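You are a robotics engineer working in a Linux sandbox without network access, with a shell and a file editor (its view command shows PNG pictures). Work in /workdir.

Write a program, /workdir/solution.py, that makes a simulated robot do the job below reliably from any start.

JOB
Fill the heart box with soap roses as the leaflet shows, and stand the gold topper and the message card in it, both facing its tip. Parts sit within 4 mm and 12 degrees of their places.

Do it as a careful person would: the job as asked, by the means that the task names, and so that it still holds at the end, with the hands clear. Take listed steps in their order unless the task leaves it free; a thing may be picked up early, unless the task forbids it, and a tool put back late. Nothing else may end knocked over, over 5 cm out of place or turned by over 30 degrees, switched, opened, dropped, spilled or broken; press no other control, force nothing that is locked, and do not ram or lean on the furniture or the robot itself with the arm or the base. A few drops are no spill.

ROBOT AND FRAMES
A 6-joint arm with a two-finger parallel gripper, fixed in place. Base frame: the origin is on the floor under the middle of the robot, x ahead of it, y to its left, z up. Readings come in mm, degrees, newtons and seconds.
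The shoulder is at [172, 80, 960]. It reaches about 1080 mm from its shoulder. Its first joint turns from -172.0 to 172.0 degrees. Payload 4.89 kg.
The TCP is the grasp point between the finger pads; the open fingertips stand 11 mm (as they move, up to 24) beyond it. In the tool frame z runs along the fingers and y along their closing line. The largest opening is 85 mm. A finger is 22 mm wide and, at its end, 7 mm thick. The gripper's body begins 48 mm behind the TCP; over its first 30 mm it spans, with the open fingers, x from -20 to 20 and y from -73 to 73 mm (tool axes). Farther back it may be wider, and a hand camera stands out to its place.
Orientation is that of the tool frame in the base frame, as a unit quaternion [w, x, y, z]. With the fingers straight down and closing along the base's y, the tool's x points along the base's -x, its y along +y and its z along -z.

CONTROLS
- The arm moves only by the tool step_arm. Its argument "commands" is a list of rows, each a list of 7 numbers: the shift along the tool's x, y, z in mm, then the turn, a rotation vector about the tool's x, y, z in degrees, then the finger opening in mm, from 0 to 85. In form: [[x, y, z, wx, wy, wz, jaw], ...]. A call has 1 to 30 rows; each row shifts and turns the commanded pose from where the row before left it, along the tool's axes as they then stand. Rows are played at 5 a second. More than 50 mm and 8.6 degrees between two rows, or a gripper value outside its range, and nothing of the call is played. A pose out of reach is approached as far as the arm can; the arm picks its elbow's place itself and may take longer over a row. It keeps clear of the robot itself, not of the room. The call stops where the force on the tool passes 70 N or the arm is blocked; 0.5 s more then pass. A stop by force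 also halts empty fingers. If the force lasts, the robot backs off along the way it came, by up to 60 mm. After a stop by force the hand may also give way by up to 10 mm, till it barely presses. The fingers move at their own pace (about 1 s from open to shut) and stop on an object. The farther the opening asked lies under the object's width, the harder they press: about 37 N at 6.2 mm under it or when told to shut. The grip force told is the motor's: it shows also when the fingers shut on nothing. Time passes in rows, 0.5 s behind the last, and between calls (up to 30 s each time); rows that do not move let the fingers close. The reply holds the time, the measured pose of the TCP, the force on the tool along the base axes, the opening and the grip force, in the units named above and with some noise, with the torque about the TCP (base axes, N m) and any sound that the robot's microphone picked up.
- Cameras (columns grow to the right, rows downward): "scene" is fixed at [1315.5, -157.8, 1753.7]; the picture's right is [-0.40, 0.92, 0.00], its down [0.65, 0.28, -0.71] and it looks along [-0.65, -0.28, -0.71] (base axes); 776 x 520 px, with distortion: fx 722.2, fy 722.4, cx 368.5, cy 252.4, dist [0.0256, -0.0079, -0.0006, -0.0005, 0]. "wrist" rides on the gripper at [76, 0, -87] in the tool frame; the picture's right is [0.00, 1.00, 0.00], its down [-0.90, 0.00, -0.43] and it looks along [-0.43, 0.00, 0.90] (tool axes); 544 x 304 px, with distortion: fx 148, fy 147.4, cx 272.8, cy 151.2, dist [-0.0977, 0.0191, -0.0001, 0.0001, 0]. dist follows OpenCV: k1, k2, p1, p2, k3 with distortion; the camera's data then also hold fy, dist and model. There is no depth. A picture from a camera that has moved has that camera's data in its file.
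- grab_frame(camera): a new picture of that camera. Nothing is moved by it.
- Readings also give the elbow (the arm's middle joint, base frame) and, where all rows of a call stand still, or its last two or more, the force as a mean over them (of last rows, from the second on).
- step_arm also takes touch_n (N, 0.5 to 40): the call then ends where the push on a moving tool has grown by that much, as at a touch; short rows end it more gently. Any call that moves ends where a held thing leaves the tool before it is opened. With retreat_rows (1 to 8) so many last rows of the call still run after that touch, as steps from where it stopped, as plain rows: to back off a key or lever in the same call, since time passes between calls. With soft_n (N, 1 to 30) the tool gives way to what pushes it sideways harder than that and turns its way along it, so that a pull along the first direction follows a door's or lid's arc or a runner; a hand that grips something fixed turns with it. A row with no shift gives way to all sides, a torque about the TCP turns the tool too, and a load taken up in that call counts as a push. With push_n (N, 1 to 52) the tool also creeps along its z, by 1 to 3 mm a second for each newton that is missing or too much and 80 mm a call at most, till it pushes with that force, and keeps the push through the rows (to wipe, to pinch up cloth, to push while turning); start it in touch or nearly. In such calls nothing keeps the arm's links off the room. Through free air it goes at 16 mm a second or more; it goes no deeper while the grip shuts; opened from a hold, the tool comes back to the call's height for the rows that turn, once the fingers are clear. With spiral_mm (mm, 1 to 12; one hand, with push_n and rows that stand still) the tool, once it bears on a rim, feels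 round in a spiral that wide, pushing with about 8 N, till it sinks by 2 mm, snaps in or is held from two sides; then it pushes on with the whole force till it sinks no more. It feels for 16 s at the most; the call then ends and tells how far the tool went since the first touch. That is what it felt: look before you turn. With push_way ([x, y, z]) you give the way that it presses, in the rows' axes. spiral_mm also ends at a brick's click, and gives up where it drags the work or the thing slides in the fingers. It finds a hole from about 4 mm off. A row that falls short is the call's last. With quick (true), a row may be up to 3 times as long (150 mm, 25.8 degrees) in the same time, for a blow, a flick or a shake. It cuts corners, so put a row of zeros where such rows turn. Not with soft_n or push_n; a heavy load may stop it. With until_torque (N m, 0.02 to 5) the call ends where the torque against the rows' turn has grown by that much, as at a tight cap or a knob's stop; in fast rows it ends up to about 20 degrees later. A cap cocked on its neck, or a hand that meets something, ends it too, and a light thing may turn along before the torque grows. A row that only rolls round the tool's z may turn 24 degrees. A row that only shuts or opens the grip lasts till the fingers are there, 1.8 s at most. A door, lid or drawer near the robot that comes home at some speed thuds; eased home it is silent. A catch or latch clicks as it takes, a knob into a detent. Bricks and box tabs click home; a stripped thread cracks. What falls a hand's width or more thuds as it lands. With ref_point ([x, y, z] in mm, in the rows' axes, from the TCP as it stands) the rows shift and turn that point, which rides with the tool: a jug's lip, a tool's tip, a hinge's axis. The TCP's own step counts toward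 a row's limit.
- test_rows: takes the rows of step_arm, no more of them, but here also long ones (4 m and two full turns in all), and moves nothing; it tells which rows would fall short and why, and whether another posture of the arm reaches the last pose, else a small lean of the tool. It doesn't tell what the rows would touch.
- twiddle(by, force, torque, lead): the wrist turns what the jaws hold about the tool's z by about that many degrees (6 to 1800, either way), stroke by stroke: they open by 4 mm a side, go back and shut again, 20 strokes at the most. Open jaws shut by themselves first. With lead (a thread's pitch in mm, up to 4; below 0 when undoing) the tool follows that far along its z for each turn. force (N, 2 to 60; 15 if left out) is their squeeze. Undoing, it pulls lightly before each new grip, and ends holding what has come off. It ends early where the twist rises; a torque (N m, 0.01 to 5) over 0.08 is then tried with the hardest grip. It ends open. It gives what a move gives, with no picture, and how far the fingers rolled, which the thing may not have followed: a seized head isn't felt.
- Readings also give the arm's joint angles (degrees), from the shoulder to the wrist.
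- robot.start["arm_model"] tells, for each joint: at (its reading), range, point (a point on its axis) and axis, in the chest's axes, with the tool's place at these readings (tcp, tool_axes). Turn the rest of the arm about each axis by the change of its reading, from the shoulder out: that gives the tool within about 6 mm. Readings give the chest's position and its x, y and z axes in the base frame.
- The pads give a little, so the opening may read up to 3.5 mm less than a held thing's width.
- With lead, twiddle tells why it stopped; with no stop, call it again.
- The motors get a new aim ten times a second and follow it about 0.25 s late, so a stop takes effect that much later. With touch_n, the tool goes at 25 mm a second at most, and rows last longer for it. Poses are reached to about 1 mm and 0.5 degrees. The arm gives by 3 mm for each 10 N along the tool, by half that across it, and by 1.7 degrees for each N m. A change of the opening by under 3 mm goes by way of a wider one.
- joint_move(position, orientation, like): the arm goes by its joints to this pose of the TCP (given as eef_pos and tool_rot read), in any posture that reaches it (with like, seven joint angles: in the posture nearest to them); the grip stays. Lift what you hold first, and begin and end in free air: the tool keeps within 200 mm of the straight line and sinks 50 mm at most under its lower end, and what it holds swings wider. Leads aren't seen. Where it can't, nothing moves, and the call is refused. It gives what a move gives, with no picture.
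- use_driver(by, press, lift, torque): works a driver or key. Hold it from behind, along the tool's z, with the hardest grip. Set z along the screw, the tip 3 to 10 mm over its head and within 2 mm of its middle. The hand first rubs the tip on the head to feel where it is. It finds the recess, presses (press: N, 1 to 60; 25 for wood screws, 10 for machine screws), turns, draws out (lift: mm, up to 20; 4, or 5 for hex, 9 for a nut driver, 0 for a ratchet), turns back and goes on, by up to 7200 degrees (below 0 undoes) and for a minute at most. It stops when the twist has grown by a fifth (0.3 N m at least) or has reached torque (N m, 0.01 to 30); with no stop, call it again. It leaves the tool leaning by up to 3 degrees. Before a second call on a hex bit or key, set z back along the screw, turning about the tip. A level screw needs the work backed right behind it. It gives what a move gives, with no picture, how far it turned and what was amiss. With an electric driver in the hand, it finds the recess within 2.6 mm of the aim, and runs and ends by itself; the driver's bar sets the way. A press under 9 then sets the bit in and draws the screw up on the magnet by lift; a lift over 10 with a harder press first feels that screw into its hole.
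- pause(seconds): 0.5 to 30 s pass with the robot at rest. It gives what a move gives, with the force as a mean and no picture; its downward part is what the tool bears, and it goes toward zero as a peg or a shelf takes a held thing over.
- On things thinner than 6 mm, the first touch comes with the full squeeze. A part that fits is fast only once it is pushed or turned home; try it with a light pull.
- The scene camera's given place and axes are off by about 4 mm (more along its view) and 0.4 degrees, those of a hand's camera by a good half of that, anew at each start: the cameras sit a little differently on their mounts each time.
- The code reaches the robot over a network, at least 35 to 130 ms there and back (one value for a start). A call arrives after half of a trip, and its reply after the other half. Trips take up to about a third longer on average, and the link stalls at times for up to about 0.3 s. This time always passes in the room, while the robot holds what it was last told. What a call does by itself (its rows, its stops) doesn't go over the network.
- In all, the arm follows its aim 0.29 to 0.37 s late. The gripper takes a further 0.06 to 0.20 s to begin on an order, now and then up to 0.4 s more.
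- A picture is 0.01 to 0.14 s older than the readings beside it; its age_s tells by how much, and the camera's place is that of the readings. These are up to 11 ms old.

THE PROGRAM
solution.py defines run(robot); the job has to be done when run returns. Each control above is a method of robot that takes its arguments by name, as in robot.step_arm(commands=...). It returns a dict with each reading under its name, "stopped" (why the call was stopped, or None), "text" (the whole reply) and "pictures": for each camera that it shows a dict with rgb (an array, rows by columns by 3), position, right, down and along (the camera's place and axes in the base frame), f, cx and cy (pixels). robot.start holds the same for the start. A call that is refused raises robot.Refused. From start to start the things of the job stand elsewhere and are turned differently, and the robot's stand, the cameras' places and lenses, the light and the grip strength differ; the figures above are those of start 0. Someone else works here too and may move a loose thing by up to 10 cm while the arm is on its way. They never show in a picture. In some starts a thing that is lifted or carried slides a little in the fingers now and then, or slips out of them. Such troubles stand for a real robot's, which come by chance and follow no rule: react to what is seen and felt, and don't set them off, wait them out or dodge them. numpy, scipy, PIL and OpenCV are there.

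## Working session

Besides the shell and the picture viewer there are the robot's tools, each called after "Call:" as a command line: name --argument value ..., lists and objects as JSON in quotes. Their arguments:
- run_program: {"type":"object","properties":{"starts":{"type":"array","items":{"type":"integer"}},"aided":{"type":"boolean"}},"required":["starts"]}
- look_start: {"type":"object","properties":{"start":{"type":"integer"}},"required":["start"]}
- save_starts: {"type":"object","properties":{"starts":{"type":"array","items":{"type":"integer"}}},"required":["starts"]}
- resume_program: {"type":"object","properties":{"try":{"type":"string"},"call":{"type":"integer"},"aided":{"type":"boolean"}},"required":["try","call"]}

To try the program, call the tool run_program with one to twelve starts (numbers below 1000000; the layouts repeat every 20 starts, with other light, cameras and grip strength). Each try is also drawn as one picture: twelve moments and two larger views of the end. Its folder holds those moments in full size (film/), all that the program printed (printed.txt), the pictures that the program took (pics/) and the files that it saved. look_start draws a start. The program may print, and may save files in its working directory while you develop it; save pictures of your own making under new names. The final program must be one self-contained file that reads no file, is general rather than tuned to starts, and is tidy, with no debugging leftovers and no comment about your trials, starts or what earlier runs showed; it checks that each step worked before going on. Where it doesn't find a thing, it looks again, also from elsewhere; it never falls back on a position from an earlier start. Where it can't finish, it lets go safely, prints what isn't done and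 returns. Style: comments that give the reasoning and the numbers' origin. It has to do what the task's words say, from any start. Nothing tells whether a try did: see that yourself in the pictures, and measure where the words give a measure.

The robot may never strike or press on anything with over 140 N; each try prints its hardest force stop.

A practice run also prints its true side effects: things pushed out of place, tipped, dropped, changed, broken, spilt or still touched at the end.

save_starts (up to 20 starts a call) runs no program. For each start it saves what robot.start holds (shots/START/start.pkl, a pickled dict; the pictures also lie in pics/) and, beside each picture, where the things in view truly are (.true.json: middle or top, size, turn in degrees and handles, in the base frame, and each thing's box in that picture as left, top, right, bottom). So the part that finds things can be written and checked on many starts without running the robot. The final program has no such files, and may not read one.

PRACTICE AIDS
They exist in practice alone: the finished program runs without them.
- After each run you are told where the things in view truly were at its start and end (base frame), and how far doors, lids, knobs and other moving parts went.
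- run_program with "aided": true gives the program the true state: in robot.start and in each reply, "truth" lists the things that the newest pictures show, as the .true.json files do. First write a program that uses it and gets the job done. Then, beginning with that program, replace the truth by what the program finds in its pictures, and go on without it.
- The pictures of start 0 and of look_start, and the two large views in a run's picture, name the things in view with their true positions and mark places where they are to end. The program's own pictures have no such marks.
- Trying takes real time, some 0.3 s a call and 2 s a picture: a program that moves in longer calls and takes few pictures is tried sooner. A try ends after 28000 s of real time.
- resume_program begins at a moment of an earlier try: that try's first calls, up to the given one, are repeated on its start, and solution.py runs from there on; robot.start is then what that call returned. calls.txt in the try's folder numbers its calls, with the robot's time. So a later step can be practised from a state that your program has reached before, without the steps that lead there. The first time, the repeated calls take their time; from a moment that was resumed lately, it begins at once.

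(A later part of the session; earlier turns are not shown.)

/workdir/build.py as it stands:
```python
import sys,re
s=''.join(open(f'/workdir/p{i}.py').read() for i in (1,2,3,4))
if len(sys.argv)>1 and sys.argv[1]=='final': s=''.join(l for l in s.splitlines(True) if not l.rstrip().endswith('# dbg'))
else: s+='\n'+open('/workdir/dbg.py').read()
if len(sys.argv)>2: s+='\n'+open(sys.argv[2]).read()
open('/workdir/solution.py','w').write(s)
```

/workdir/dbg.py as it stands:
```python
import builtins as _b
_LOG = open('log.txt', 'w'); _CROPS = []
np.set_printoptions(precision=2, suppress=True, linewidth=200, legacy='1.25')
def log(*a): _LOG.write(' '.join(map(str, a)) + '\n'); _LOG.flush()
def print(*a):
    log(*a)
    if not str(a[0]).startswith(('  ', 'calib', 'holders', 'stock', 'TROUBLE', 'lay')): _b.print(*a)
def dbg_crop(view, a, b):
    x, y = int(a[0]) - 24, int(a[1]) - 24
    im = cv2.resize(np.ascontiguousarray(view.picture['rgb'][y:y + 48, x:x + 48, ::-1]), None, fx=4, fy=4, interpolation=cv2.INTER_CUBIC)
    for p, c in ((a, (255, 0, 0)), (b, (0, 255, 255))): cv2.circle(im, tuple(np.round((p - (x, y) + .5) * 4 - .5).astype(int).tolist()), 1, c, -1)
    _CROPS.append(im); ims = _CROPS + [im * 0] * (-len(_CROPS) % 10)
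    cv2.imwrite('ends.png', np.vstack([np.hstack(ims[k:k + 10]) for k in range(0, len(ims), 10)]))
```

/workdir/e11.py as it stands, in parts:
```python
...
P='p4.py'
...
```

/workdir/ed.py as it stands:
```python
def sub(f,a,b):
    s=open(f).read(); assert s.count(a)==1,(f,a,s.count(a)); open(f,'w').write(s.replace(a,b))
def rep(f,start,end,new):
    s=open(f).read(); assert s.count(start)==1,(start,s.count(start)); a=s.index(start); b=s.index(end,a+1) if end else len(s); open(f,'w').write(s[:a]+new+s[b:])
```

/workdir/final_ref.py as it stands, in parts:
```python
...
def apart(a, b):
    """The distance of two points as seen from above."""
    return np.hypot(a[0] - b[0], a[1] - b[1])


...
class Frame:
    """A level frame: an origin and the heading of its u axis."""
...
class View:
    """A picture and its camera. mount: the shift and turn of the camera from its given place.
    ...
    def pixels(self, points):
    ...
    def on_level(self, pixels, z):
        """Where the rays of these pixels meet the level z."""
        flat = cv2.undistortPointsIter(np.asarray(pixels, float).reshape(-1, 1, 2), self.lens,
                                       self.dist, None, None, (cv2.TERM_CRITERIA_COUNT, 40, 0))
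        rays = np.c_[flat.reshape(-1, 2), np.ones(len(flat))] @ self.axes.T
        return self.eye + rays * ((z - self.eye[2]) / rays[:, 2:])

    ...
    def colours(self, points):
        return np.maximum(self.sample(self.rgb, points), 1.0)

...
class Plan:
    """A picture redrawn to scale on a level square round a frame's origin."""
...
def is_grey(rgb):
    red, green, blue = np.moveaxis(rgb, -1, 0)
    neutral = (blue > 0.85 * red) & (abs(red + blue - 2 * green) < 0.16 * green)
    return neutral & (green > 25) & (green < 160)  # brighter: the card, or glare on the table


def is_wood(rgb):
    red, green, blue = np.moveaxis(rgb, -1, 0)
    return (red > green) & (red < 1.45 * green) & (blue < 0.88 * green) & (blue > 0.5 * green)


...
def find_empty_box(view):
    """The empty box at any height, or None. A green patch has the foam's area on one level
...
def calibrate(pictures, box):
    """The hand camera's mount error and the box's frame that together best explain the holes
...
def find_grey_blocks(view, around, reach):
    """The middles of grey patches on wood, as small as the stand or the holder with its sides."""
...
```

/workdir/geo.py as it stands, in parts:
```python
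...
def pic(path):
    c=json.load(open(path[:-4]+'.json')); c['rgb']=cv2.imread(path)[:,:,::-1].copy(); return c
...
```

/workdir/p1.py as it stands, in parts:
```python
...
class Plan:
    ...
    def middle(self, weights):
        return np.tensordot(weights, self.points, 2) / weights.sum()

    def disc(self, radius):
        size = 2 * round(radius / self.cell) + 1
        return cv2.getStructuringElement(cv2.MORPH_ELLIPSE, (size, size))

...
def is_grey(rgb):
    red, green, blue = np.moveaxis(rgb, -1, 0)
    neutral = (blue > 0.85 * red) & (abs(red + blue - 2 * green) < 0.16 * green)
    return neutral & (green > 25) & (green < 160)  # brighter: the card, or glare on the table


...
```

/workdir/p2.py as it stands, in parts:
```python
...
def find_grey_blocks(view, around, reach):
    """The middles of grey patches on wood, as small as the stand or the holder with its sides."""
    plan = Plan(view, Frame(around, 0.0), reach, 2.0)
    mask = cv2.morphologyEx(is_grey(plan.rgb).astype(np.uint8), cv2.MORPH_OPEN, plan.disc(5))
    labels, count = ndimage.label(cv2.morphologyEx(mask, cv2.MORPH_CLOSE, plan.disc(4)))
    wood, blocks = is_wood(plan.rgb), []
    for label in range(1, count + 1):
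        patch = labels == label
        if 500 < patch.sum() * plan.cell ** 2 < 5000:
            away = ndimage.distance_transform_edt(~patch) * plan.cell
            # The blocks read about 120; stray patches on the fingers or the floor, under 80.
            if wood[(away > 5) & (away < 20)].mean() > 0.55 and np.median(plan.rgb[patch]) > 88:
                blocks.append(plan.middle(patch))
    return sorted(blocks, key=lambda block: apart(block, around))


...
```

View /workdir/v/e.png

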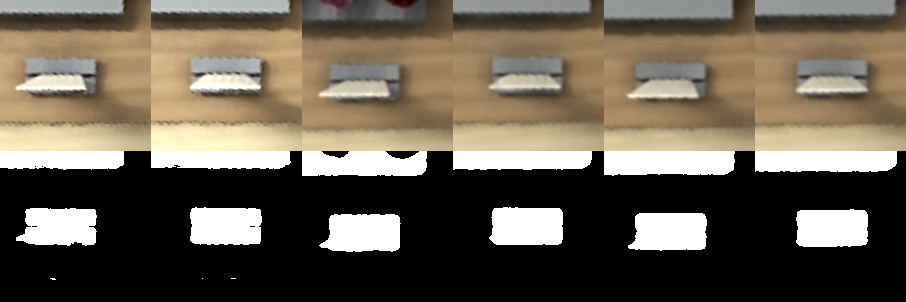

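```bash
cd /workdir && cat > t6.py <<'E'
import glob,json,cv2,pickle,numpy as np,sys
from geo import pic
import final_ref as S
out=[]
for d in sorted(glob.glob('runs/02[358]_start*')+glob.glob('runs/01[457]_start*')):
    F=sorted(glob.glob(d+'/pics/*wrist.png'),key=lambda f:int(f.split('/')[-1].split('_')[0])); P=[pic(f) for f in F[:8]]
    if len(P)<8: continue
    k=2 if abs(P[2]['position'][2]-P[1]['position'][2])<70 and P[2]['position'][2]>1100 else 1
    box=S.find_empty_box(S.View(P[k]))
    if box is None: print('skip',d); continue
    m,box,mis=S.calibrate(P[k:k+5],box)
    bal=S.FOAM_RGB/np.median(S.Plan(S.View(P[k],m),box,60,2).rgb.reshape(-1,3),0)
    for f in F[k+5:]:
        c=json.load(open(f[:-3]+'json')); e=np.array(c['position']); n=int(f.split('/')[-1].split('_')[0])
        if S.apart(e,box.origin)<20 and e[2]>1125 and n<330: out.append((d.split('start')[1]+'/'+str(n),pic(f),m,bal,box.origin))
pickle.dump(out,open('G.pkl','wb')); print(len(out))
E
python3 t6.py; cat > t7.py <<'E'
import pickle,numpy as np,cv2,sys
import importlib; S=importlib.import_module(sys.argv[1])
I=[];N=[]
for name,p,m,bal,o in pickle.load(open('G.pkl','rb')):
    v=S.View(p,m,bal); B=S.find_grey_blocks(v,o-28*S.UP,430); N.append(len(B))
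    for what,t in (('holder',(285,-380)),('stand',(735,-380))):
        d=min([S.apart(b,t) for b in B],default=999)
        if d>26:
            print(name,what,round(d),end='; ')
            pl=S.Plan(v,S.Frame(np.r_[t,o[2]-28],0.),70,1.); I.append(np.vstack([np.clip(pl.rgb*1.2,0,255).astype(np.uint8)[:,:,::-1],np.dstack([S.is_grey(pl.rgb)*255,S.is_wood(pl.rgb)*160,S.is_grey(pl.rgb)*255]).astype(np.uint8)]))
print(np.bincount(N))
if I: cv2.imwrite('v/e.png',np.hstack(I[:10]))
E
python3 t7.py final_ref
```

```text
97
62/22 stand 444; 68/22 holder 447; 68/30 holder 446; 68/37 holder 446; 68/203 holder 446; [ 0  5 87  5]
```

View /workdir/v/e.png

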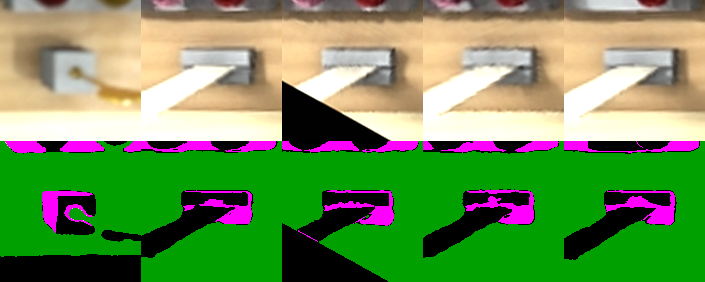

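```bash
cd /workdir && cat > t8.py <<'E'
import pickle,numpy as np,cv2
import final_ref as S
from scipy import ndimage
R=[]
for name,p,m,bal,o in pickle.load(open('G.pkl','rb')):
    v=S.View(p,m,bal); r=[]
    pl=S.Plan(v,S.Frame(o-28*S.UP,0.),430,2.); wood=S.is_wood(pl.rgb).astype(np.float32)
    loc=cv2.blur(pl.rgb[...,1]*wood,(50,50))/np.maximum(cv2.blur(wood,(50,50)),1e-3)
    def at(P):
        g=v.colours(np.array([[P]],float))[0,0]; k=np.unravel_index(np.linalg.norm(pl.points[...,:2]-v.on_level(v.pixels(P),o[2]-28)[0][:2],axis=-1).argmin(),loc.shape)
        return g[1],g[1]/loc[k],g[2]/g[0]
    R.append([*at((285,-390,762)),*at((728,-389,772)),*at((285,-380,800)),*at((285,-380,840))])
R=np.array(R); np.set_printoptions(precision=2,suppress=True,linewidth=200)
print('holder g,rel,b/r | stand | card low | card high'); print(np.percentile(R,[0,5,50,95,100],axis=0))
E
python3 t8.py; grep -n "is_grey" p?.py
```

```text
holder g,rel,b/r | stand | card low | card high
[[109.45   0.91   0.99 107.39   1.12   0.98 167.01   1.19   0.83   1.     0.01   0.82]
 [113.02   0.98   1.   112.56   1.15   1.   172.86   1.21   0.83 137.07   0.87   0.84]
 [129.18   1.06   1.02 124.54   1.21   1.02 199.61   1.28   0.85 207.26   1.16   0.86]
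 [150.63   1.14   1.03 147.56   1.29   1.03 242.47   1.41   0.87 246.86   1.21   0.9 ]
 [163.69   1.21   1.04 162.4    1.32   1.04 253.     1.48   0.87 254.39   1.25   1.  ]]
p1.py:220:def is_grey(rgb):
p2.py:82:    mask = cv2.morphologyEx(is_grey(plan.rgb).astype(np.uint8), cv2.MORPH_OPEN, plan.disc(5))
p2.py:240:        grey = is_grey(view.rgb) & np.any(tops, 0)
```

```bash
cd /workdir && python3 - <<'E'
from ed import *
sub('p1.py','''    neutral = (blue > 0.85 * red) & (abs(red + blue - 2 * green) < 0.16 * green)
    return neutral & (green > 25) & (green < 160)  # brighter: the card, or glare on the table
''','''    # The cream card has 0.85 of blue for its red, unless it is so bright that it reads white.
    neutral = (blue > 0.92 * red) & (abs(red + blue - 2 * green) < 0.16 * green)
    return neutral & (green > 25) & (green < 220)
''')
E
python3 build.py final; cp solution.py new_ref.py; python3 t7.py new_ref; cat > t9.py <<'E'
import pickle,numpy as np,cv2,sys
import new_ref as S
from scipy import ndimage
R=[]
for name,p,m,bal,o in pickle.load(open('G.pkl','rb')):
    v=S.View(p,m,bal); plan=S.Plan(v,S.Frame(o-28*S.UP,0.),430,2.)
    mask = cv2.morphologyEx(S.is_grey(plan.rgb).astype(np.uint8), cv2.MORPH_OPEN, plan.disc(5))
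    L,n = ndimage.label(cv2.morphologyEx(mask, cv2.MORPH_CLOSE, plan.disc(4))); wood=S.is_wood(plan.rgb); r=[]
    for t in ((285,-380),(735,-380)):
        near=L[np.linalg.norm(plan.points[...,:2]-t,axis=-1)<20]; patch=L==np.bincount(near[near>0]).argmax()
        away=ndimage.distance_transform_edt(~patch)*2
        r+=[patch.sum()*4,wood[(away>5)&(away<20)].mean(),np.median(plan.rgb[patch]),S.apart(plan.middle(patch),t)]
    R.append(r)
np.set_printoptions(precision=2,suppress=True,linewidth=200); print(np.percentile(R,[0,5,50,100],axis=0))
E
python3 t9.py
```

```text
[ 0  0 78 15  3  1]
[[1212.      0.81  109.22   11.43 1460.      0.95  107.78    1.58]
 [1255.2     0.82  112.04   12.92 1487.2     0.96  111.27    2.31]
 [1356.      0.85  128.89   13.99 1552.      0.97  123.33    3.92]
 [1520.      0.97  162.89   16.56 1652.      0.98  160.45    5.58]]
```

```bash
cd /workdir && cat > t10.py <<'E'
import pickle,numpy as np,cv2,sys
import new_ref as S
for name,p,m,bal,o in pickle.load(open('G.pkl','rb')):
    v=S.View(p,m,bal); B=S.find_grey_blocks(v,o-28*S.UP,430)
    for i,b in enumerate(B):
        if min(S.apart(b,t) for t in ((285,-380),(735,-380)))>26: print(name,i,b[:2].round().astype(int).tolist(),v.colours(b[None,None])[0,0].round().astype(int).tolist(),end='; ')
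E
python3 t10.py
```

```text
5/25 2 [715, -714] [92, 92, 87]; 50/21 1 [379, -681] [175, 175, 162]; 50/178 2 [341, -704] [183, 184, 171]; 41/191 2 [783, -730] [177, 176, 162]; 45/186 0 [410, -690] [100, 100, 96]; 54/22 2 [717, -723] [115, 115, 111]; 60/182 2 [733, -906] [158, 158, 150]; 61/201 0 [610, -684] [107, 107, 103]; 61/201 1 [396, -683] [104, 104, 99]; 61/201 4 [786, -733] [205, 204, 192]; 62/22 2 [723, -726] [146, 148, 140]; 62/30 0 [548, -685] [143, 144, 131]; 62/30 3 [445, -731] [100, 102, 92]; 62/196 0 [611, -677] [135, 137, 129]; 62/196 1 [401, -683] [129, 131, 123]; 64/180 0 [611, -680] [118, 120, 114]; 66/187 2 [360, -274] [87, 88, 85]; 68/22 2 [709, -712] [95, 94, 91]; 68/203 0 [403, -680] [94, 94, 89]; 74/22 2 [720, -726] [115, 115, 109]; 74/190 0 [611, -684] [126, 127, 120]; 74/190 1 [399, -686] [118, 118, 114]; 77/25 2 [716, -712] [124, 124, 121]; 77/180 0 [606, -672] [125, 127, 122]; 
```

```bash
cd /workdir && python3 - <<'E'
from ed import *
sub('p1.py','''    # The cream card has 0.85 of blue for its red, unless it is so bright that it reads white.
    neutral = (blue > 0.92 * red)''','''    # Grey has as much blue as red. The leaflet's paper has 0.93 of it and the cream card 0.85,
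    # unless they are so bright that they read white.
    neutral = (blue > 0.96 * red)''')
sub('p2.py','''            # The blocks read about 120; stray patches on the fingers or the floor, under 80.
            if wood[(away > 5) & (away < 20)].mean() > 0.55 and''','''            # The blocks have 0.8 of wood round them, and read 110 and more. Stray patches on
            # the fingers or the floor read under 90.
            if wood[(away > 5) & (away < 20)].mean() > 0.65 and''')
sub('p2.py','np.median(plan.rgb[patch]) > 88','np.median(plan.rgb[patch]) > 92')
E
python3 build.py final; cp solution.py new_ref.py; python3 t7.py new_ref; python3 t9.py; python3 t10.py; sed -n '/^def stray_marks/,/^def find_head/p' p2.py | grep -n -B2 -A6 is_grey
```

```text
[ 0  0 97]
[[ 920.      0.79  111.54   12.23 1068.      0.89  108.48    1.06]
 [ 973.6     0.8   114.69   13.61 1099.2     0.91  111.93    1.49]
 [1120.      0.82  131.11   14.9  1272.      0.95  123.63    4.45]
 [1352.      0.94  164.66   16.51 1444.      0.97  161.03    7.54]]
14-    if colour == "white":  # it has about a tenth less blue for its red than the racks
15-        tops = [view.covered_by(rack.at(RACK_CELLS, RACK_TOP - ROSE_TOP)) for rack in racks]
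16:        grey = is_grey(view.rgb) & np.any(tops, 0)
17-        coolness = blue / np.maximum(red, 1)
18-        coolness /= np.median(coolness[grey]) if grey.any() else 1
19-        petals = ((coolness > 0.8) & (coolness < 0.96) & (green > 55)
20-                  & (abs(red + blue - 2 * green) < 0.16 * green))
21-    else:
22-        petals = is_rosy(view.rgb) & ((red > 2.7 * green) == (colour == "red"))
```

```bash
cd /workdir && awk 'length>100' solution.py | head; grep -n "dbg" solution.py | head; python3 -c "import solution; print('ok')"; wc -l solution.py; cat solution.py | sed -n 1,420p
```

```text
ok
1590 solution.py
"""Fills the heart box with soap roses, then stands the card and the topper in it.

The box is found first. Its holes calibrate the hand camera and its foam gives the white
balance and the working height. Every part is then looked at before it is gripped, measured
again as it hangs in the fingers, and let go only when its depth shows that it is in its hole.
After each of the leaflet's steps the box is looked over, and a rose that has dropped is sought
and picked up where it lies.

Lengths are in mm, angles in degrees and forces in N. The sizes of the parts were measured
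on the parts themselves; where they stand is always taken from the pictures.
"""
import itertools
from collections import Counter
from contextlib import suppress
from copy import copy
from dataclasses import dataclass
from functools import partial
from typing import Callable

import cv2
import numpy as np
from scipy import ndimage
from scipy.optimize import least_squares
from scipy.spatial.transform import Rotation

# The box, in its own frame: origin on the foam at the middle hole, v toward the tip, u across.
HOLE_PITCH = 47.0
TOPPER_HOLE = (-89.8, -87.8)
SLOT, SLOT_LENGTH = (0.0, -83.2), 44.0
HALF_OUTLINE = [(0, -103), (22, -121), (38, -127), (60, -130), (84, -124), (102, -112),
                (116, -92), (121, -78), (130, -22), (127, 0), (110, 23), (22, 114), (6, 125)]
OUTLINE = np.array(HALF_OUTLINE + [(-u, v) for u, v in HALF_OUTLINE[:0:-1]], np.float32)
FOAM_RGB = np.array([115.0, 150.0, 110.0])  # the foam in a light in which the racks are grey


def roses_at(colour, *cells):
    return {(i * HOLE_PITCH, j * HOLE_PITCH): colour for i, j in cells}


# The leaflet's steps, in its order: which part goes where. Roses are given in hole pitches.
LEAFLET = [
    {**roses_at("white", (0, 0)), **roses_at("pink", (1, -1), (1, 0), (-1, -1), (-1, 0), (0, 1))},
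    roses_at("red", (0, -1), (1, -2), (2, -1), (2, 0), (1, 1), (-1, -2), (-2, -1), (-2, 0),
             (-1, 1), (0, 2)),
    {SLOT: "card", TOPPER_HOLE: "topper"}]
PARTS = {hole: part for step in LEAFLET for hole, part in step.items()}
HOLES = [hole for hole in PARTS if hole != SLOT]

# The parts and what holds them. All stand on one board, so heights are given from the foam.
HEAD_RADIUS, HEAD_HEIGHT, STEM_LENGTH = 18.5, 27.0, 22.0
BOARD_TOP, RIM_TOP = -42.0, 6.0
RACK_PITCH, RACK_SIZE, RACK_TOP = 58.0, 160.0, -20.0
ROSE_TOP = RACK_TOP + HEAD_HEIGHT
HOLDER_SIZE, HOLDER_TOP = (66.0, 32.0), -32.0
CARD_WIDTH, CARD_HEIGHT, CARD_TOP, CARD_DEPTH = 42.0, 120.0, 74.0, 26.0
HEART_WIDTH, TOPPER_HEIGHT, TOPPER_TOP, TOPPER_DEPTH = 42.0, 99.0, 57.0, 22.0
SEATED_TOP = {"white": HEAD_HEIGHT, "pink": HEAD_HEIGHT, "red": HEAD_HEIGHT,
              "card": CARD_HEIGHT - CARD_DEPTH, "topper": TOPPER_HEIGHT - TOPPER_DEPTH}

# From the robot's description. They serve only for rough bearings and to rule out far things.
SHOULDER, ARM_REACH = np.array([172.0, 80.0, 960.0]), 1080.0

UP = np.array([0.0, 0.0, 1.0])


def heading(yaw):
    return np.array([np.cos(np.radians(yaw)), np.sin(np.radians(yaw)), 0.0])


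def yaw_of(vector):
    return np.degrees(np.arctan2(vector[1], vector[0]))


def wrap(angle):
    return (angle + 180.0) % 360.0 - 180.0


def apart(a, b):
    """The distance of two points as seen from above."""
    return np.hypot(a[0] - b[0], a[1] - b[1])


def unit(vector):
    return vector / np.linalg.norm(vector)


def rectangle(length, width):
    return np.array([(-1, -1), (1, -1), (1, 1), (-1, 1)]) * (length / 2, width / 2)


def along_edges(polygon, gap):
    """Points round a polygon, at most `gap` apart."""
    return np.vstack([np.linspace(a, b, int(apart(a, b) / gap) + 1, endpoint=False)
                      for a, b in zip(polygon, np.roll(polygon, -1, 0))])


@dataclass
class Frame:
    """A level frame: an origin and the heading of its u axis."""
    origin: np.ndarray
    yaw: float

    def at(self, uv, height=0.0):
        uv = np.asarray(uv, float)
        return (self.origin + uv[..., :1] * heading(self.yaw)
                + uv[..., 1:] * heading(self.yaw + 90) + height * UP)

    def local(self, points):
        return (points - self.origin) @ np.stack([heading(self.yaw), heading(self.yaw + 90)], 1)


# ---------------------------------------------------------------------------- pictures

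class View:
    """A picture and its camera. mount: the shift and turn of the camera from its given place.
    balance: factors for red, green and blue that undo the colour of the light."""

    def __init__(self, picture, mount=np.zeros(6), balance=np.ones(3)):
        self.picture = picture
        self.rgb = np.ascontiguousarray(picture["rgb"] * balance, np.float32)
        given = Rotation.from_matrix(
            np.stack([picture["right"], picture["down"], picture["along"]], 1))
        self.eye = np.asarray(picture["position"], float) + given.apply(mount[:3])
        self.axes = (given * Rotation.from_rotvec(np.radians(mount[3:]))).as_matrix()
        self.lens = np.array([[picture["f"], 0, picture["cx"]],
                              [0, picture["fy"], picture["cy"]], [0, 0, 1]])
        self.dist = np.asarray(picture["dist"], float)

    def pixels(self, points):
        local = (np.asarray(points, float) - self.eye) @ self.axes
        depth = np.maximum(local[..., 2], 1e-3)
        x, y = local[..., 0] / depth, local[..., 1] / depth
        k1, k2, p1, p2, k3 = self.dist
        r2 = x * x + y * y
        radial = 1 + r2 * (k1 + r2 * (k2 + r2 * k3))
        bent = np.stack([x * radial + 2 * p1 * x * y + p2 * (r2 + 2 * x * x),
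                         y * radial + 2 * p2 * x * y + p1 * (r2 + 2 * y * y)], -1)
        return np.clip(bent * self.lens.diagonal()[:2] + self.lens[:2, 2], -1e4, 1e4)

    def on_level(self, pixels, z):
        """Where the rays of these pixels meet the level z."""
        flat = cv2.undistortPointsIter(np.asarray(pixels, float).reshape(-1, 1, 2), self.lens,
                                       self.dist, None, None, (cv2.TERM_CRITERIA_COUNT, 40, 0))
        rays = np.c_[flat.reshape(-1, 2), np.ones(len(flat))] @ self.axes.T
        return self.eye + rays * ((z - self.eye[2]) / rays[:, 2:])

    def sample(self, image, points):
        """What an image of the picture's size holds toward a 2D array of points; 0 off it."""
        pixels = self.pixels(points).astype(np.float32)
        return cv2.remap(image, pixels[..., 0], pixels[..., 1], cv2.INTER_CUBIC)

    def colours(self, points):
        return np.maximum(self.sample(self.rgb, points), 1.0)

    def covered_by(self, corners):
        """The pixels that a convex body covers."""
        hull = cv2.convexHull(self.pixels(corners).round().astype(np.int32))
        return cv2.fillConvexPoly(np.zeros(self.rgb.shape[:2], np.uint8), hull, 1) > 0


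class Plan:
    """A picture redrawn to scale on a level square round a frame's origin."""

    def __init__(self, view, frame, half, cell):
        steps = np.arange(-round(half / cell), round(half / cell) + 1) * cell
        self.cell = cell
        self.uv = np.stack(np.meshgrid(steps, steps), -1)
        self.points = frame.at(self.uv)
        self.rgb = view.colours(self.points)

    def middle(self, weights):
        return np.tensordot(weights, self.points, 2) / weights.sum()

    def disc(self, radius):
        size = 2 * round(radius / self.cell) + 1
        return cv2.getStructuringElement(cv2.MORPH_ELLIPSE, (size, size))

    def kernel(self, outline, yaw, margin):
        """Weights that reward what lies inside an outline and punish what lies just outside.
        A mask that fills the outline exactly sums to 1."""
        half = int((np.linalg.norm(outline, axis=1).max() + margin) / self.cell) + 1
        corners = Frame(np.zeros(3), yaw).at(outline)[:, :2] / self.cell + half
        inside = cv2.fillPoly(np.zeros((2 * half + 1,) * 2, np.uint8),
                              [np.round(corners * 16).astype(np.int32)], 1, shift=4)
        return np.float32((2.0 * inside - cv2.dilate(inside, self.disc(margin))) / inside.sum())

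    def match(self, mask, outline, margin, reach, yaws=range(-180, 180, 10)):
        """The score and frame of the outline's best fit to a mask, within reach of the middle."""
        too_far = np.linalg.norm(self.uv, axis=-1) > reach

        def best_at(yaw):
            fit = cv2.filter2D(mask.astype(np.float32), -1, self.kernel(outline, yaw, margin),
                               borderType=cv2.BORDER_CONSTANT)
            fit[too_far] = -1
            return fit.max(), Frame(self.points[np.unravel_index(fit.argmax(), fit.shape)], yaw)

        _, coarse = max(map(best_at, yaws), key=lambda fit: fit[0])
        return max(map(best_at, coarse.yaw + np.arange(-6.0, 7.0)), key=lambda fit: fit[0])


# Colours are told by their ratios, which shadow and exposure leave alone. Balanced, the foam
# reads 115/150/110, red 60/12/13, pink 90/53/65, yellow 95/72/17, the racks 95/95/95 and the
# board 135/113/80. The limits lie about midway between these.

def is_foam(rgb):
    red, green, blue = np.moveaxis(rgb, -1, 0)
    return (green > 1.08 * red) & (green > 1.13 * blue) & (green > 25)


def is_rosy(rgb):
    red, green, blue = np.moveaxis(rgb, -1, 0)
    return (red + blue > 2.4 * green) & (red > 1.25 * green) & (red > 14)


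def is_golden(rgb):
    red, green, blue = np.moveaxis(rgb, -1, 0)
    return (blue < 0.48 * green) & (red > green) & (red < 1.9 * green) & (green > 18)


def is_grey(rgb):
    red, green, blue = np.moveaxis(rgb, -1, 0)
    # Grey has as much blue as red. The leaflet's paper has 0.93 of it and the cream card 0.85,
    # unless they are so bright that they read white.
    neutral = (blue > 0.96 * red) & (abs(red + blue - 2 * green) < 0.16 * green)
    return neutral & (green > 25) & (green < 220)


def is_wood(rgb):
    red, green, blue = np.moveaxis(rgb, -1, 0)
    return (red > green) & (red < 1.45 * green) & (blue < 0.88 * green) & (blue > 0.5 * green)


# ---------------------------------------------------------------------------- finding things

def match_box(view, around, reach, yaws=range(-180, 180, 10)):
    """The heart that best holds the green near a point on the foam's level, and its score."""
    plan = Plan(view, Frame(around, 0.0), reach + 160, 3.0)
    return plan.match(is_foam(plan.rgb), OUTLINE, 24, reach, yaws)


def find_empty_box(view):
    """The empty box at any height, or None. A green patch has the foam's area on one level
    only; there it must also have its shape, which the mat and the leaflet's drawings lack."""
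    mask = is_foam(cv2.GaussianBlur(view.rgb, (0, 0), 1))
    contours, _ = cv2.findContours(mask.astype(np.uint8), cv2.RETR_EXTERNAL, cv2.CHAIN_APPROX_NONE)
    best_score, best = 0.75, None
    for contour in contours:
        if cv2.contourArea(contour) < 1000:
            continue
        rim = view.on_level(contour, view.eye[2] - 1000) - view.eye
        area = cv2.contourArea(rim[:, :2].astype(np.float32))
        middle = view.eye + rim.mean(0) * np.sqrt(cv2.contourArea(OUTLINE) / area)
        if np.linalg.norm(middle - SHOULDER) < ARM_REACH:
            score, box = match_box(view, middle, 60)
            if score > best_score:
                best_score, best = score, box
    return best


def dark_marks(plan):
    """By what fraction each cell is darker than the foam round it. Closing over 14 mm wipes
    out holes (5 mm) and the slot, and keeps shadows and roses, which thus don't count."""
    green = plan.rgb[..., 1]
    return 1 - green / cv2.morphologyEx(green, cv2.MORPH_CLOSE, plan.disc(7))


def find_hole(view, guess, reach):
    """The middle of the dark dot on foam nearest to a guess, or None."""
    if view.eye[2] - guess[2] < 0.55 * apart(view.eye, guess):  # too flat a view smears it
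        return None
    plan = Plan(view, Frame(guess, 0.0), reach + 12, 0.5)
    dark, foam = dark_marks(plan), is_foam(plan.rgb)
    labels, count = ndimage.label(dark > 0.2)
    dots = []
    for label in range(1, count + 1):
        spot = labels == label
        if dark[spot].max() < 0.33:
            continue
        core = spot & (dark > 0.45 * dark[spot].max())
        middle = plan.middle(core * (dark - 0.45 * dark[spot].max()))
        away = np.linalg.norm(plan.points - middle, axis=-1)
        if (apart(middle, guess) < reach and away[core].max() < 6.5 and core.sum() > 16
                and foam[(away > 5) & (away < 8)].mean() > 0.7):
            dots.append(middle)
    return min(dots, key=lambda dot: apart(dot, guess), default=None)


def find_holes(view, box, holes, reach):
    found = {hole: find_hole(view, box.at(hole), reach) for hole in holes}
    return {hole: place for hole, place in found.items() if place is not None}


def calibrate(pictures, box):
    """The hand camera's mount error and the box's frame that together best explain the holes
    in several pictures. Returns them with the median misfit in pixels."""
    mount = np.zeros(6)
    # The first round uses the first picture alone, to which the guess of the box belongs.
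    for used, reach in ((pictures[:1], 14), (pictures, 16), (pictures, 5)):
        sightings = []
        for picture in used:
            view = View(picture, mount)
            found = find_holes(view, box, HOLES, reach)
            if len(found) >= 6:
                sightings.append((picture, list(found), view.pixels(list(found.values()))))
        if len(sightings) < min(3, len(used)):
            return mount, box, np.inf

        def misfit(x):
            frame = Frame(x[6:9], x[9])
            errors = [(View(picture, x[:6]).pixels(frame.at(holes)) - pixels).ravel()
                      for picture, holes, pixels in sightings]
            # A weak pull to the given mount: 4 mm or 0.3 degrees count as a tenth of a pixel.
            return np.concatenate(errors + [x[:3] * 0.1 / 4, x[3:6] * 0.1 / 0.3])

        fit = least_squares(misfit, np.r_[mount, box.origin, box.yaw], loss="soft_l1", f_scale=0.2)
        mount, box = fit.x[:6], Frame(fit.x[6:9], fit.x[9])
    return mount, box, np.median(abs(fit.fun))


@dataclass(eq=False)
class Rose:
    colour: str
    top: np.ndarray  # the middle of the top of its head


def find_roses(view, around, reach):
    """The red, pink and yellow roses whose tops are level with a point, near that point."""
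    # Seen at a slant, a head's outline is centred on a point about 7 mm under its top.
    plan = Plan(view, Frame(around - 7 * UP, 0.0), reach + 35, 1.5)
    head, ring = plan.disc(16), plan.disc(28)
    roses = []
    for mask, yellow in ((is_rosy(plan.rgb), False), (is_golden(plan.rgb), True)):
        inner, outer = (cv2.filter2D(mask.astype(np.float32), -1, k.astype(np.float32))
                        for k in (head, ring))
        fit = ndimage.gaussian_filter((1.5 * inner - 0.5 * outer) / head.sum(), 1.5)
        for peak in np.argwhere((fit > 0.55) & (fit == ndimage.maximum_filter(fit, 21))):
            middle = plan.points[tuple(peak)]
            for _ in range(3):
                middle = plan.middle(mask & (np.linalg.norm(plan.points - middle, axis=-1) < 24))
            red, green, _ = plan.rgb[np.linalg.norm(plan.points - middle, axis=-1) < 12].mean(0)
            colour = "yellow" if yellow else "red" if red > 2.7 * green else "pink"
            if apart(middle, around) < reach:
                roses.append(Rose(colour, middle + 7 * UP))
    return roses


RACK_CELLS = RACK_PITCH * np.array(list(itertools.product((-1, 0, 1), repeat=2)), float)


def find_racks(roses):
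    """The frames of the 3 x 3 grids in which most of these roses stand."""
    tops, racks = [rose.top for rose in roses], []
    while True:
        best_count, best = 5, None
        for a, b in itertools.combinations(tops, 2):
            if abs(apart(a, b) - RACK_PITCH) > 7:
                continue
            for cell in RACK_CELLS:
                rack = Frame(Frame(a, yaw_of(b - a)).at(cell), yaw_of(b - a))
                count = sum(min(apart(place, top) for top in tops) < 12
                            for place in rack.at(RACK_CELLS))
                if count > best_count:
                    best_count, best = count, rack
        if best is None:
            return racks
        pairs = [(cell, top) for cell in RACK_CELLS for top in tops
                 if apart(best.at(cell), top) < 15]
        racks.append(fit_frame(best, *zip(*pairs)))
        tops = [top for top in tops if abs(best.local(top)).max() > 1.4 * RACK_PITCH]


def fit_frame(frame, model, seen, stiffness=0.0):
    """The level frame that best lays the model's points on those seen. stiffness (mm for each
    degree) holds the old yaw where the points are too few or too close to tell a new one."""
    def misfit(x):
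        fitted = Frame(np.r_[x[:2], frame.origin[2]], x[2])
        return np.r_[(fitted.at(model) - seen)[:, :2].ravel(), stiffness * (x[2] - frame.yaw)]

    x = least_squares(misfit, np.r_[frame.origin[:2], frame.yaw], loss="soft_l1", f_scale=0.7).x
    return Frame(np.r_[x[:2], frame.origin[2]], x[2])


def pale_grain(view, top):
    """How grainy a head's place is, or 0 where it is coloured or dark. The white rose is as grey
    as the racks, but from close by its petals give 0.06 and more, and a bare rack under 0.035."""
    plan = Plan(view, Frame(top - 3 * UP, 0.0), 20, 1.0)
    head = np.linalg.norm(plan.uv, axis=-1) < 16
    coloured = is_foam(plan.rgb) | is_rosy(plan.rgb) | is_golden(plan.rgb)
    if coloured[head].mean() > 0.3 or np.median(plan.rgb[head]) < 42:
        return 0.0
    shade = np.log(plan.rgb.mean(-1))
    return np.percentile(abs(shade - ndimage.gaussian_filter(shade, 3))[head], 60)


def find_grey_blocks(view, around, reach):
    """The middles of grey patches on wood, as small as the stand or the holder with its sides."""
    plan = Plan(view, Frame(around, 0.0), reach, 2.0)
    mask = cv2.morphologyEx(is_grey(plan.rgb).astype(np.uint8), cv2.MORPH_OPEN, plan.disc(5))
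    labels, count = ndimage.label(cv2.morphologyEx(mask, cv2.MORPH_CLOSE, plan.disc(4)))
    wood, blocks = is_wood(plan.rgb), []
    for label in range(1, count + 1):
        patch = labels == label
        if 500 < patch.sum() * plan.cell ** 2 < 5000:
            away = ndimage.distance_transform_edt(~patch) * plan.cell
            # The blocks have 0.8 of wood round them, and read 110 and more. Stray patches on
            # the fingers or the floor read under 90.
            if wood[(away > 5) & (away < 20)].mean() > 0.65 and np.median(plan.rgb[patch]) > 92:
                blocks.append(plan.middle(patch))
    return sorted(blocks, key=lambda block: apart(block, around))


def find_holder(view, around):
    """The frame of the card's holder (u along its slit), seen from straight above, or None."""
    plan = Plan(view, Frame(around, 0.0), 75, 1.0)
    # Holder and card, which hides part of it, are both bluer than the board.
    pale = plan.rgb[..., 2] > 0.76 * plan.rgb[..., 0]
    score, holder = plan.match(pale, rectangle(*HOLDER_SIZE), 8, 28)
    if score < 0.65:
        return None
    # A card twisted by over a degree jams in the slit. The true yaw is the one along which the
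```

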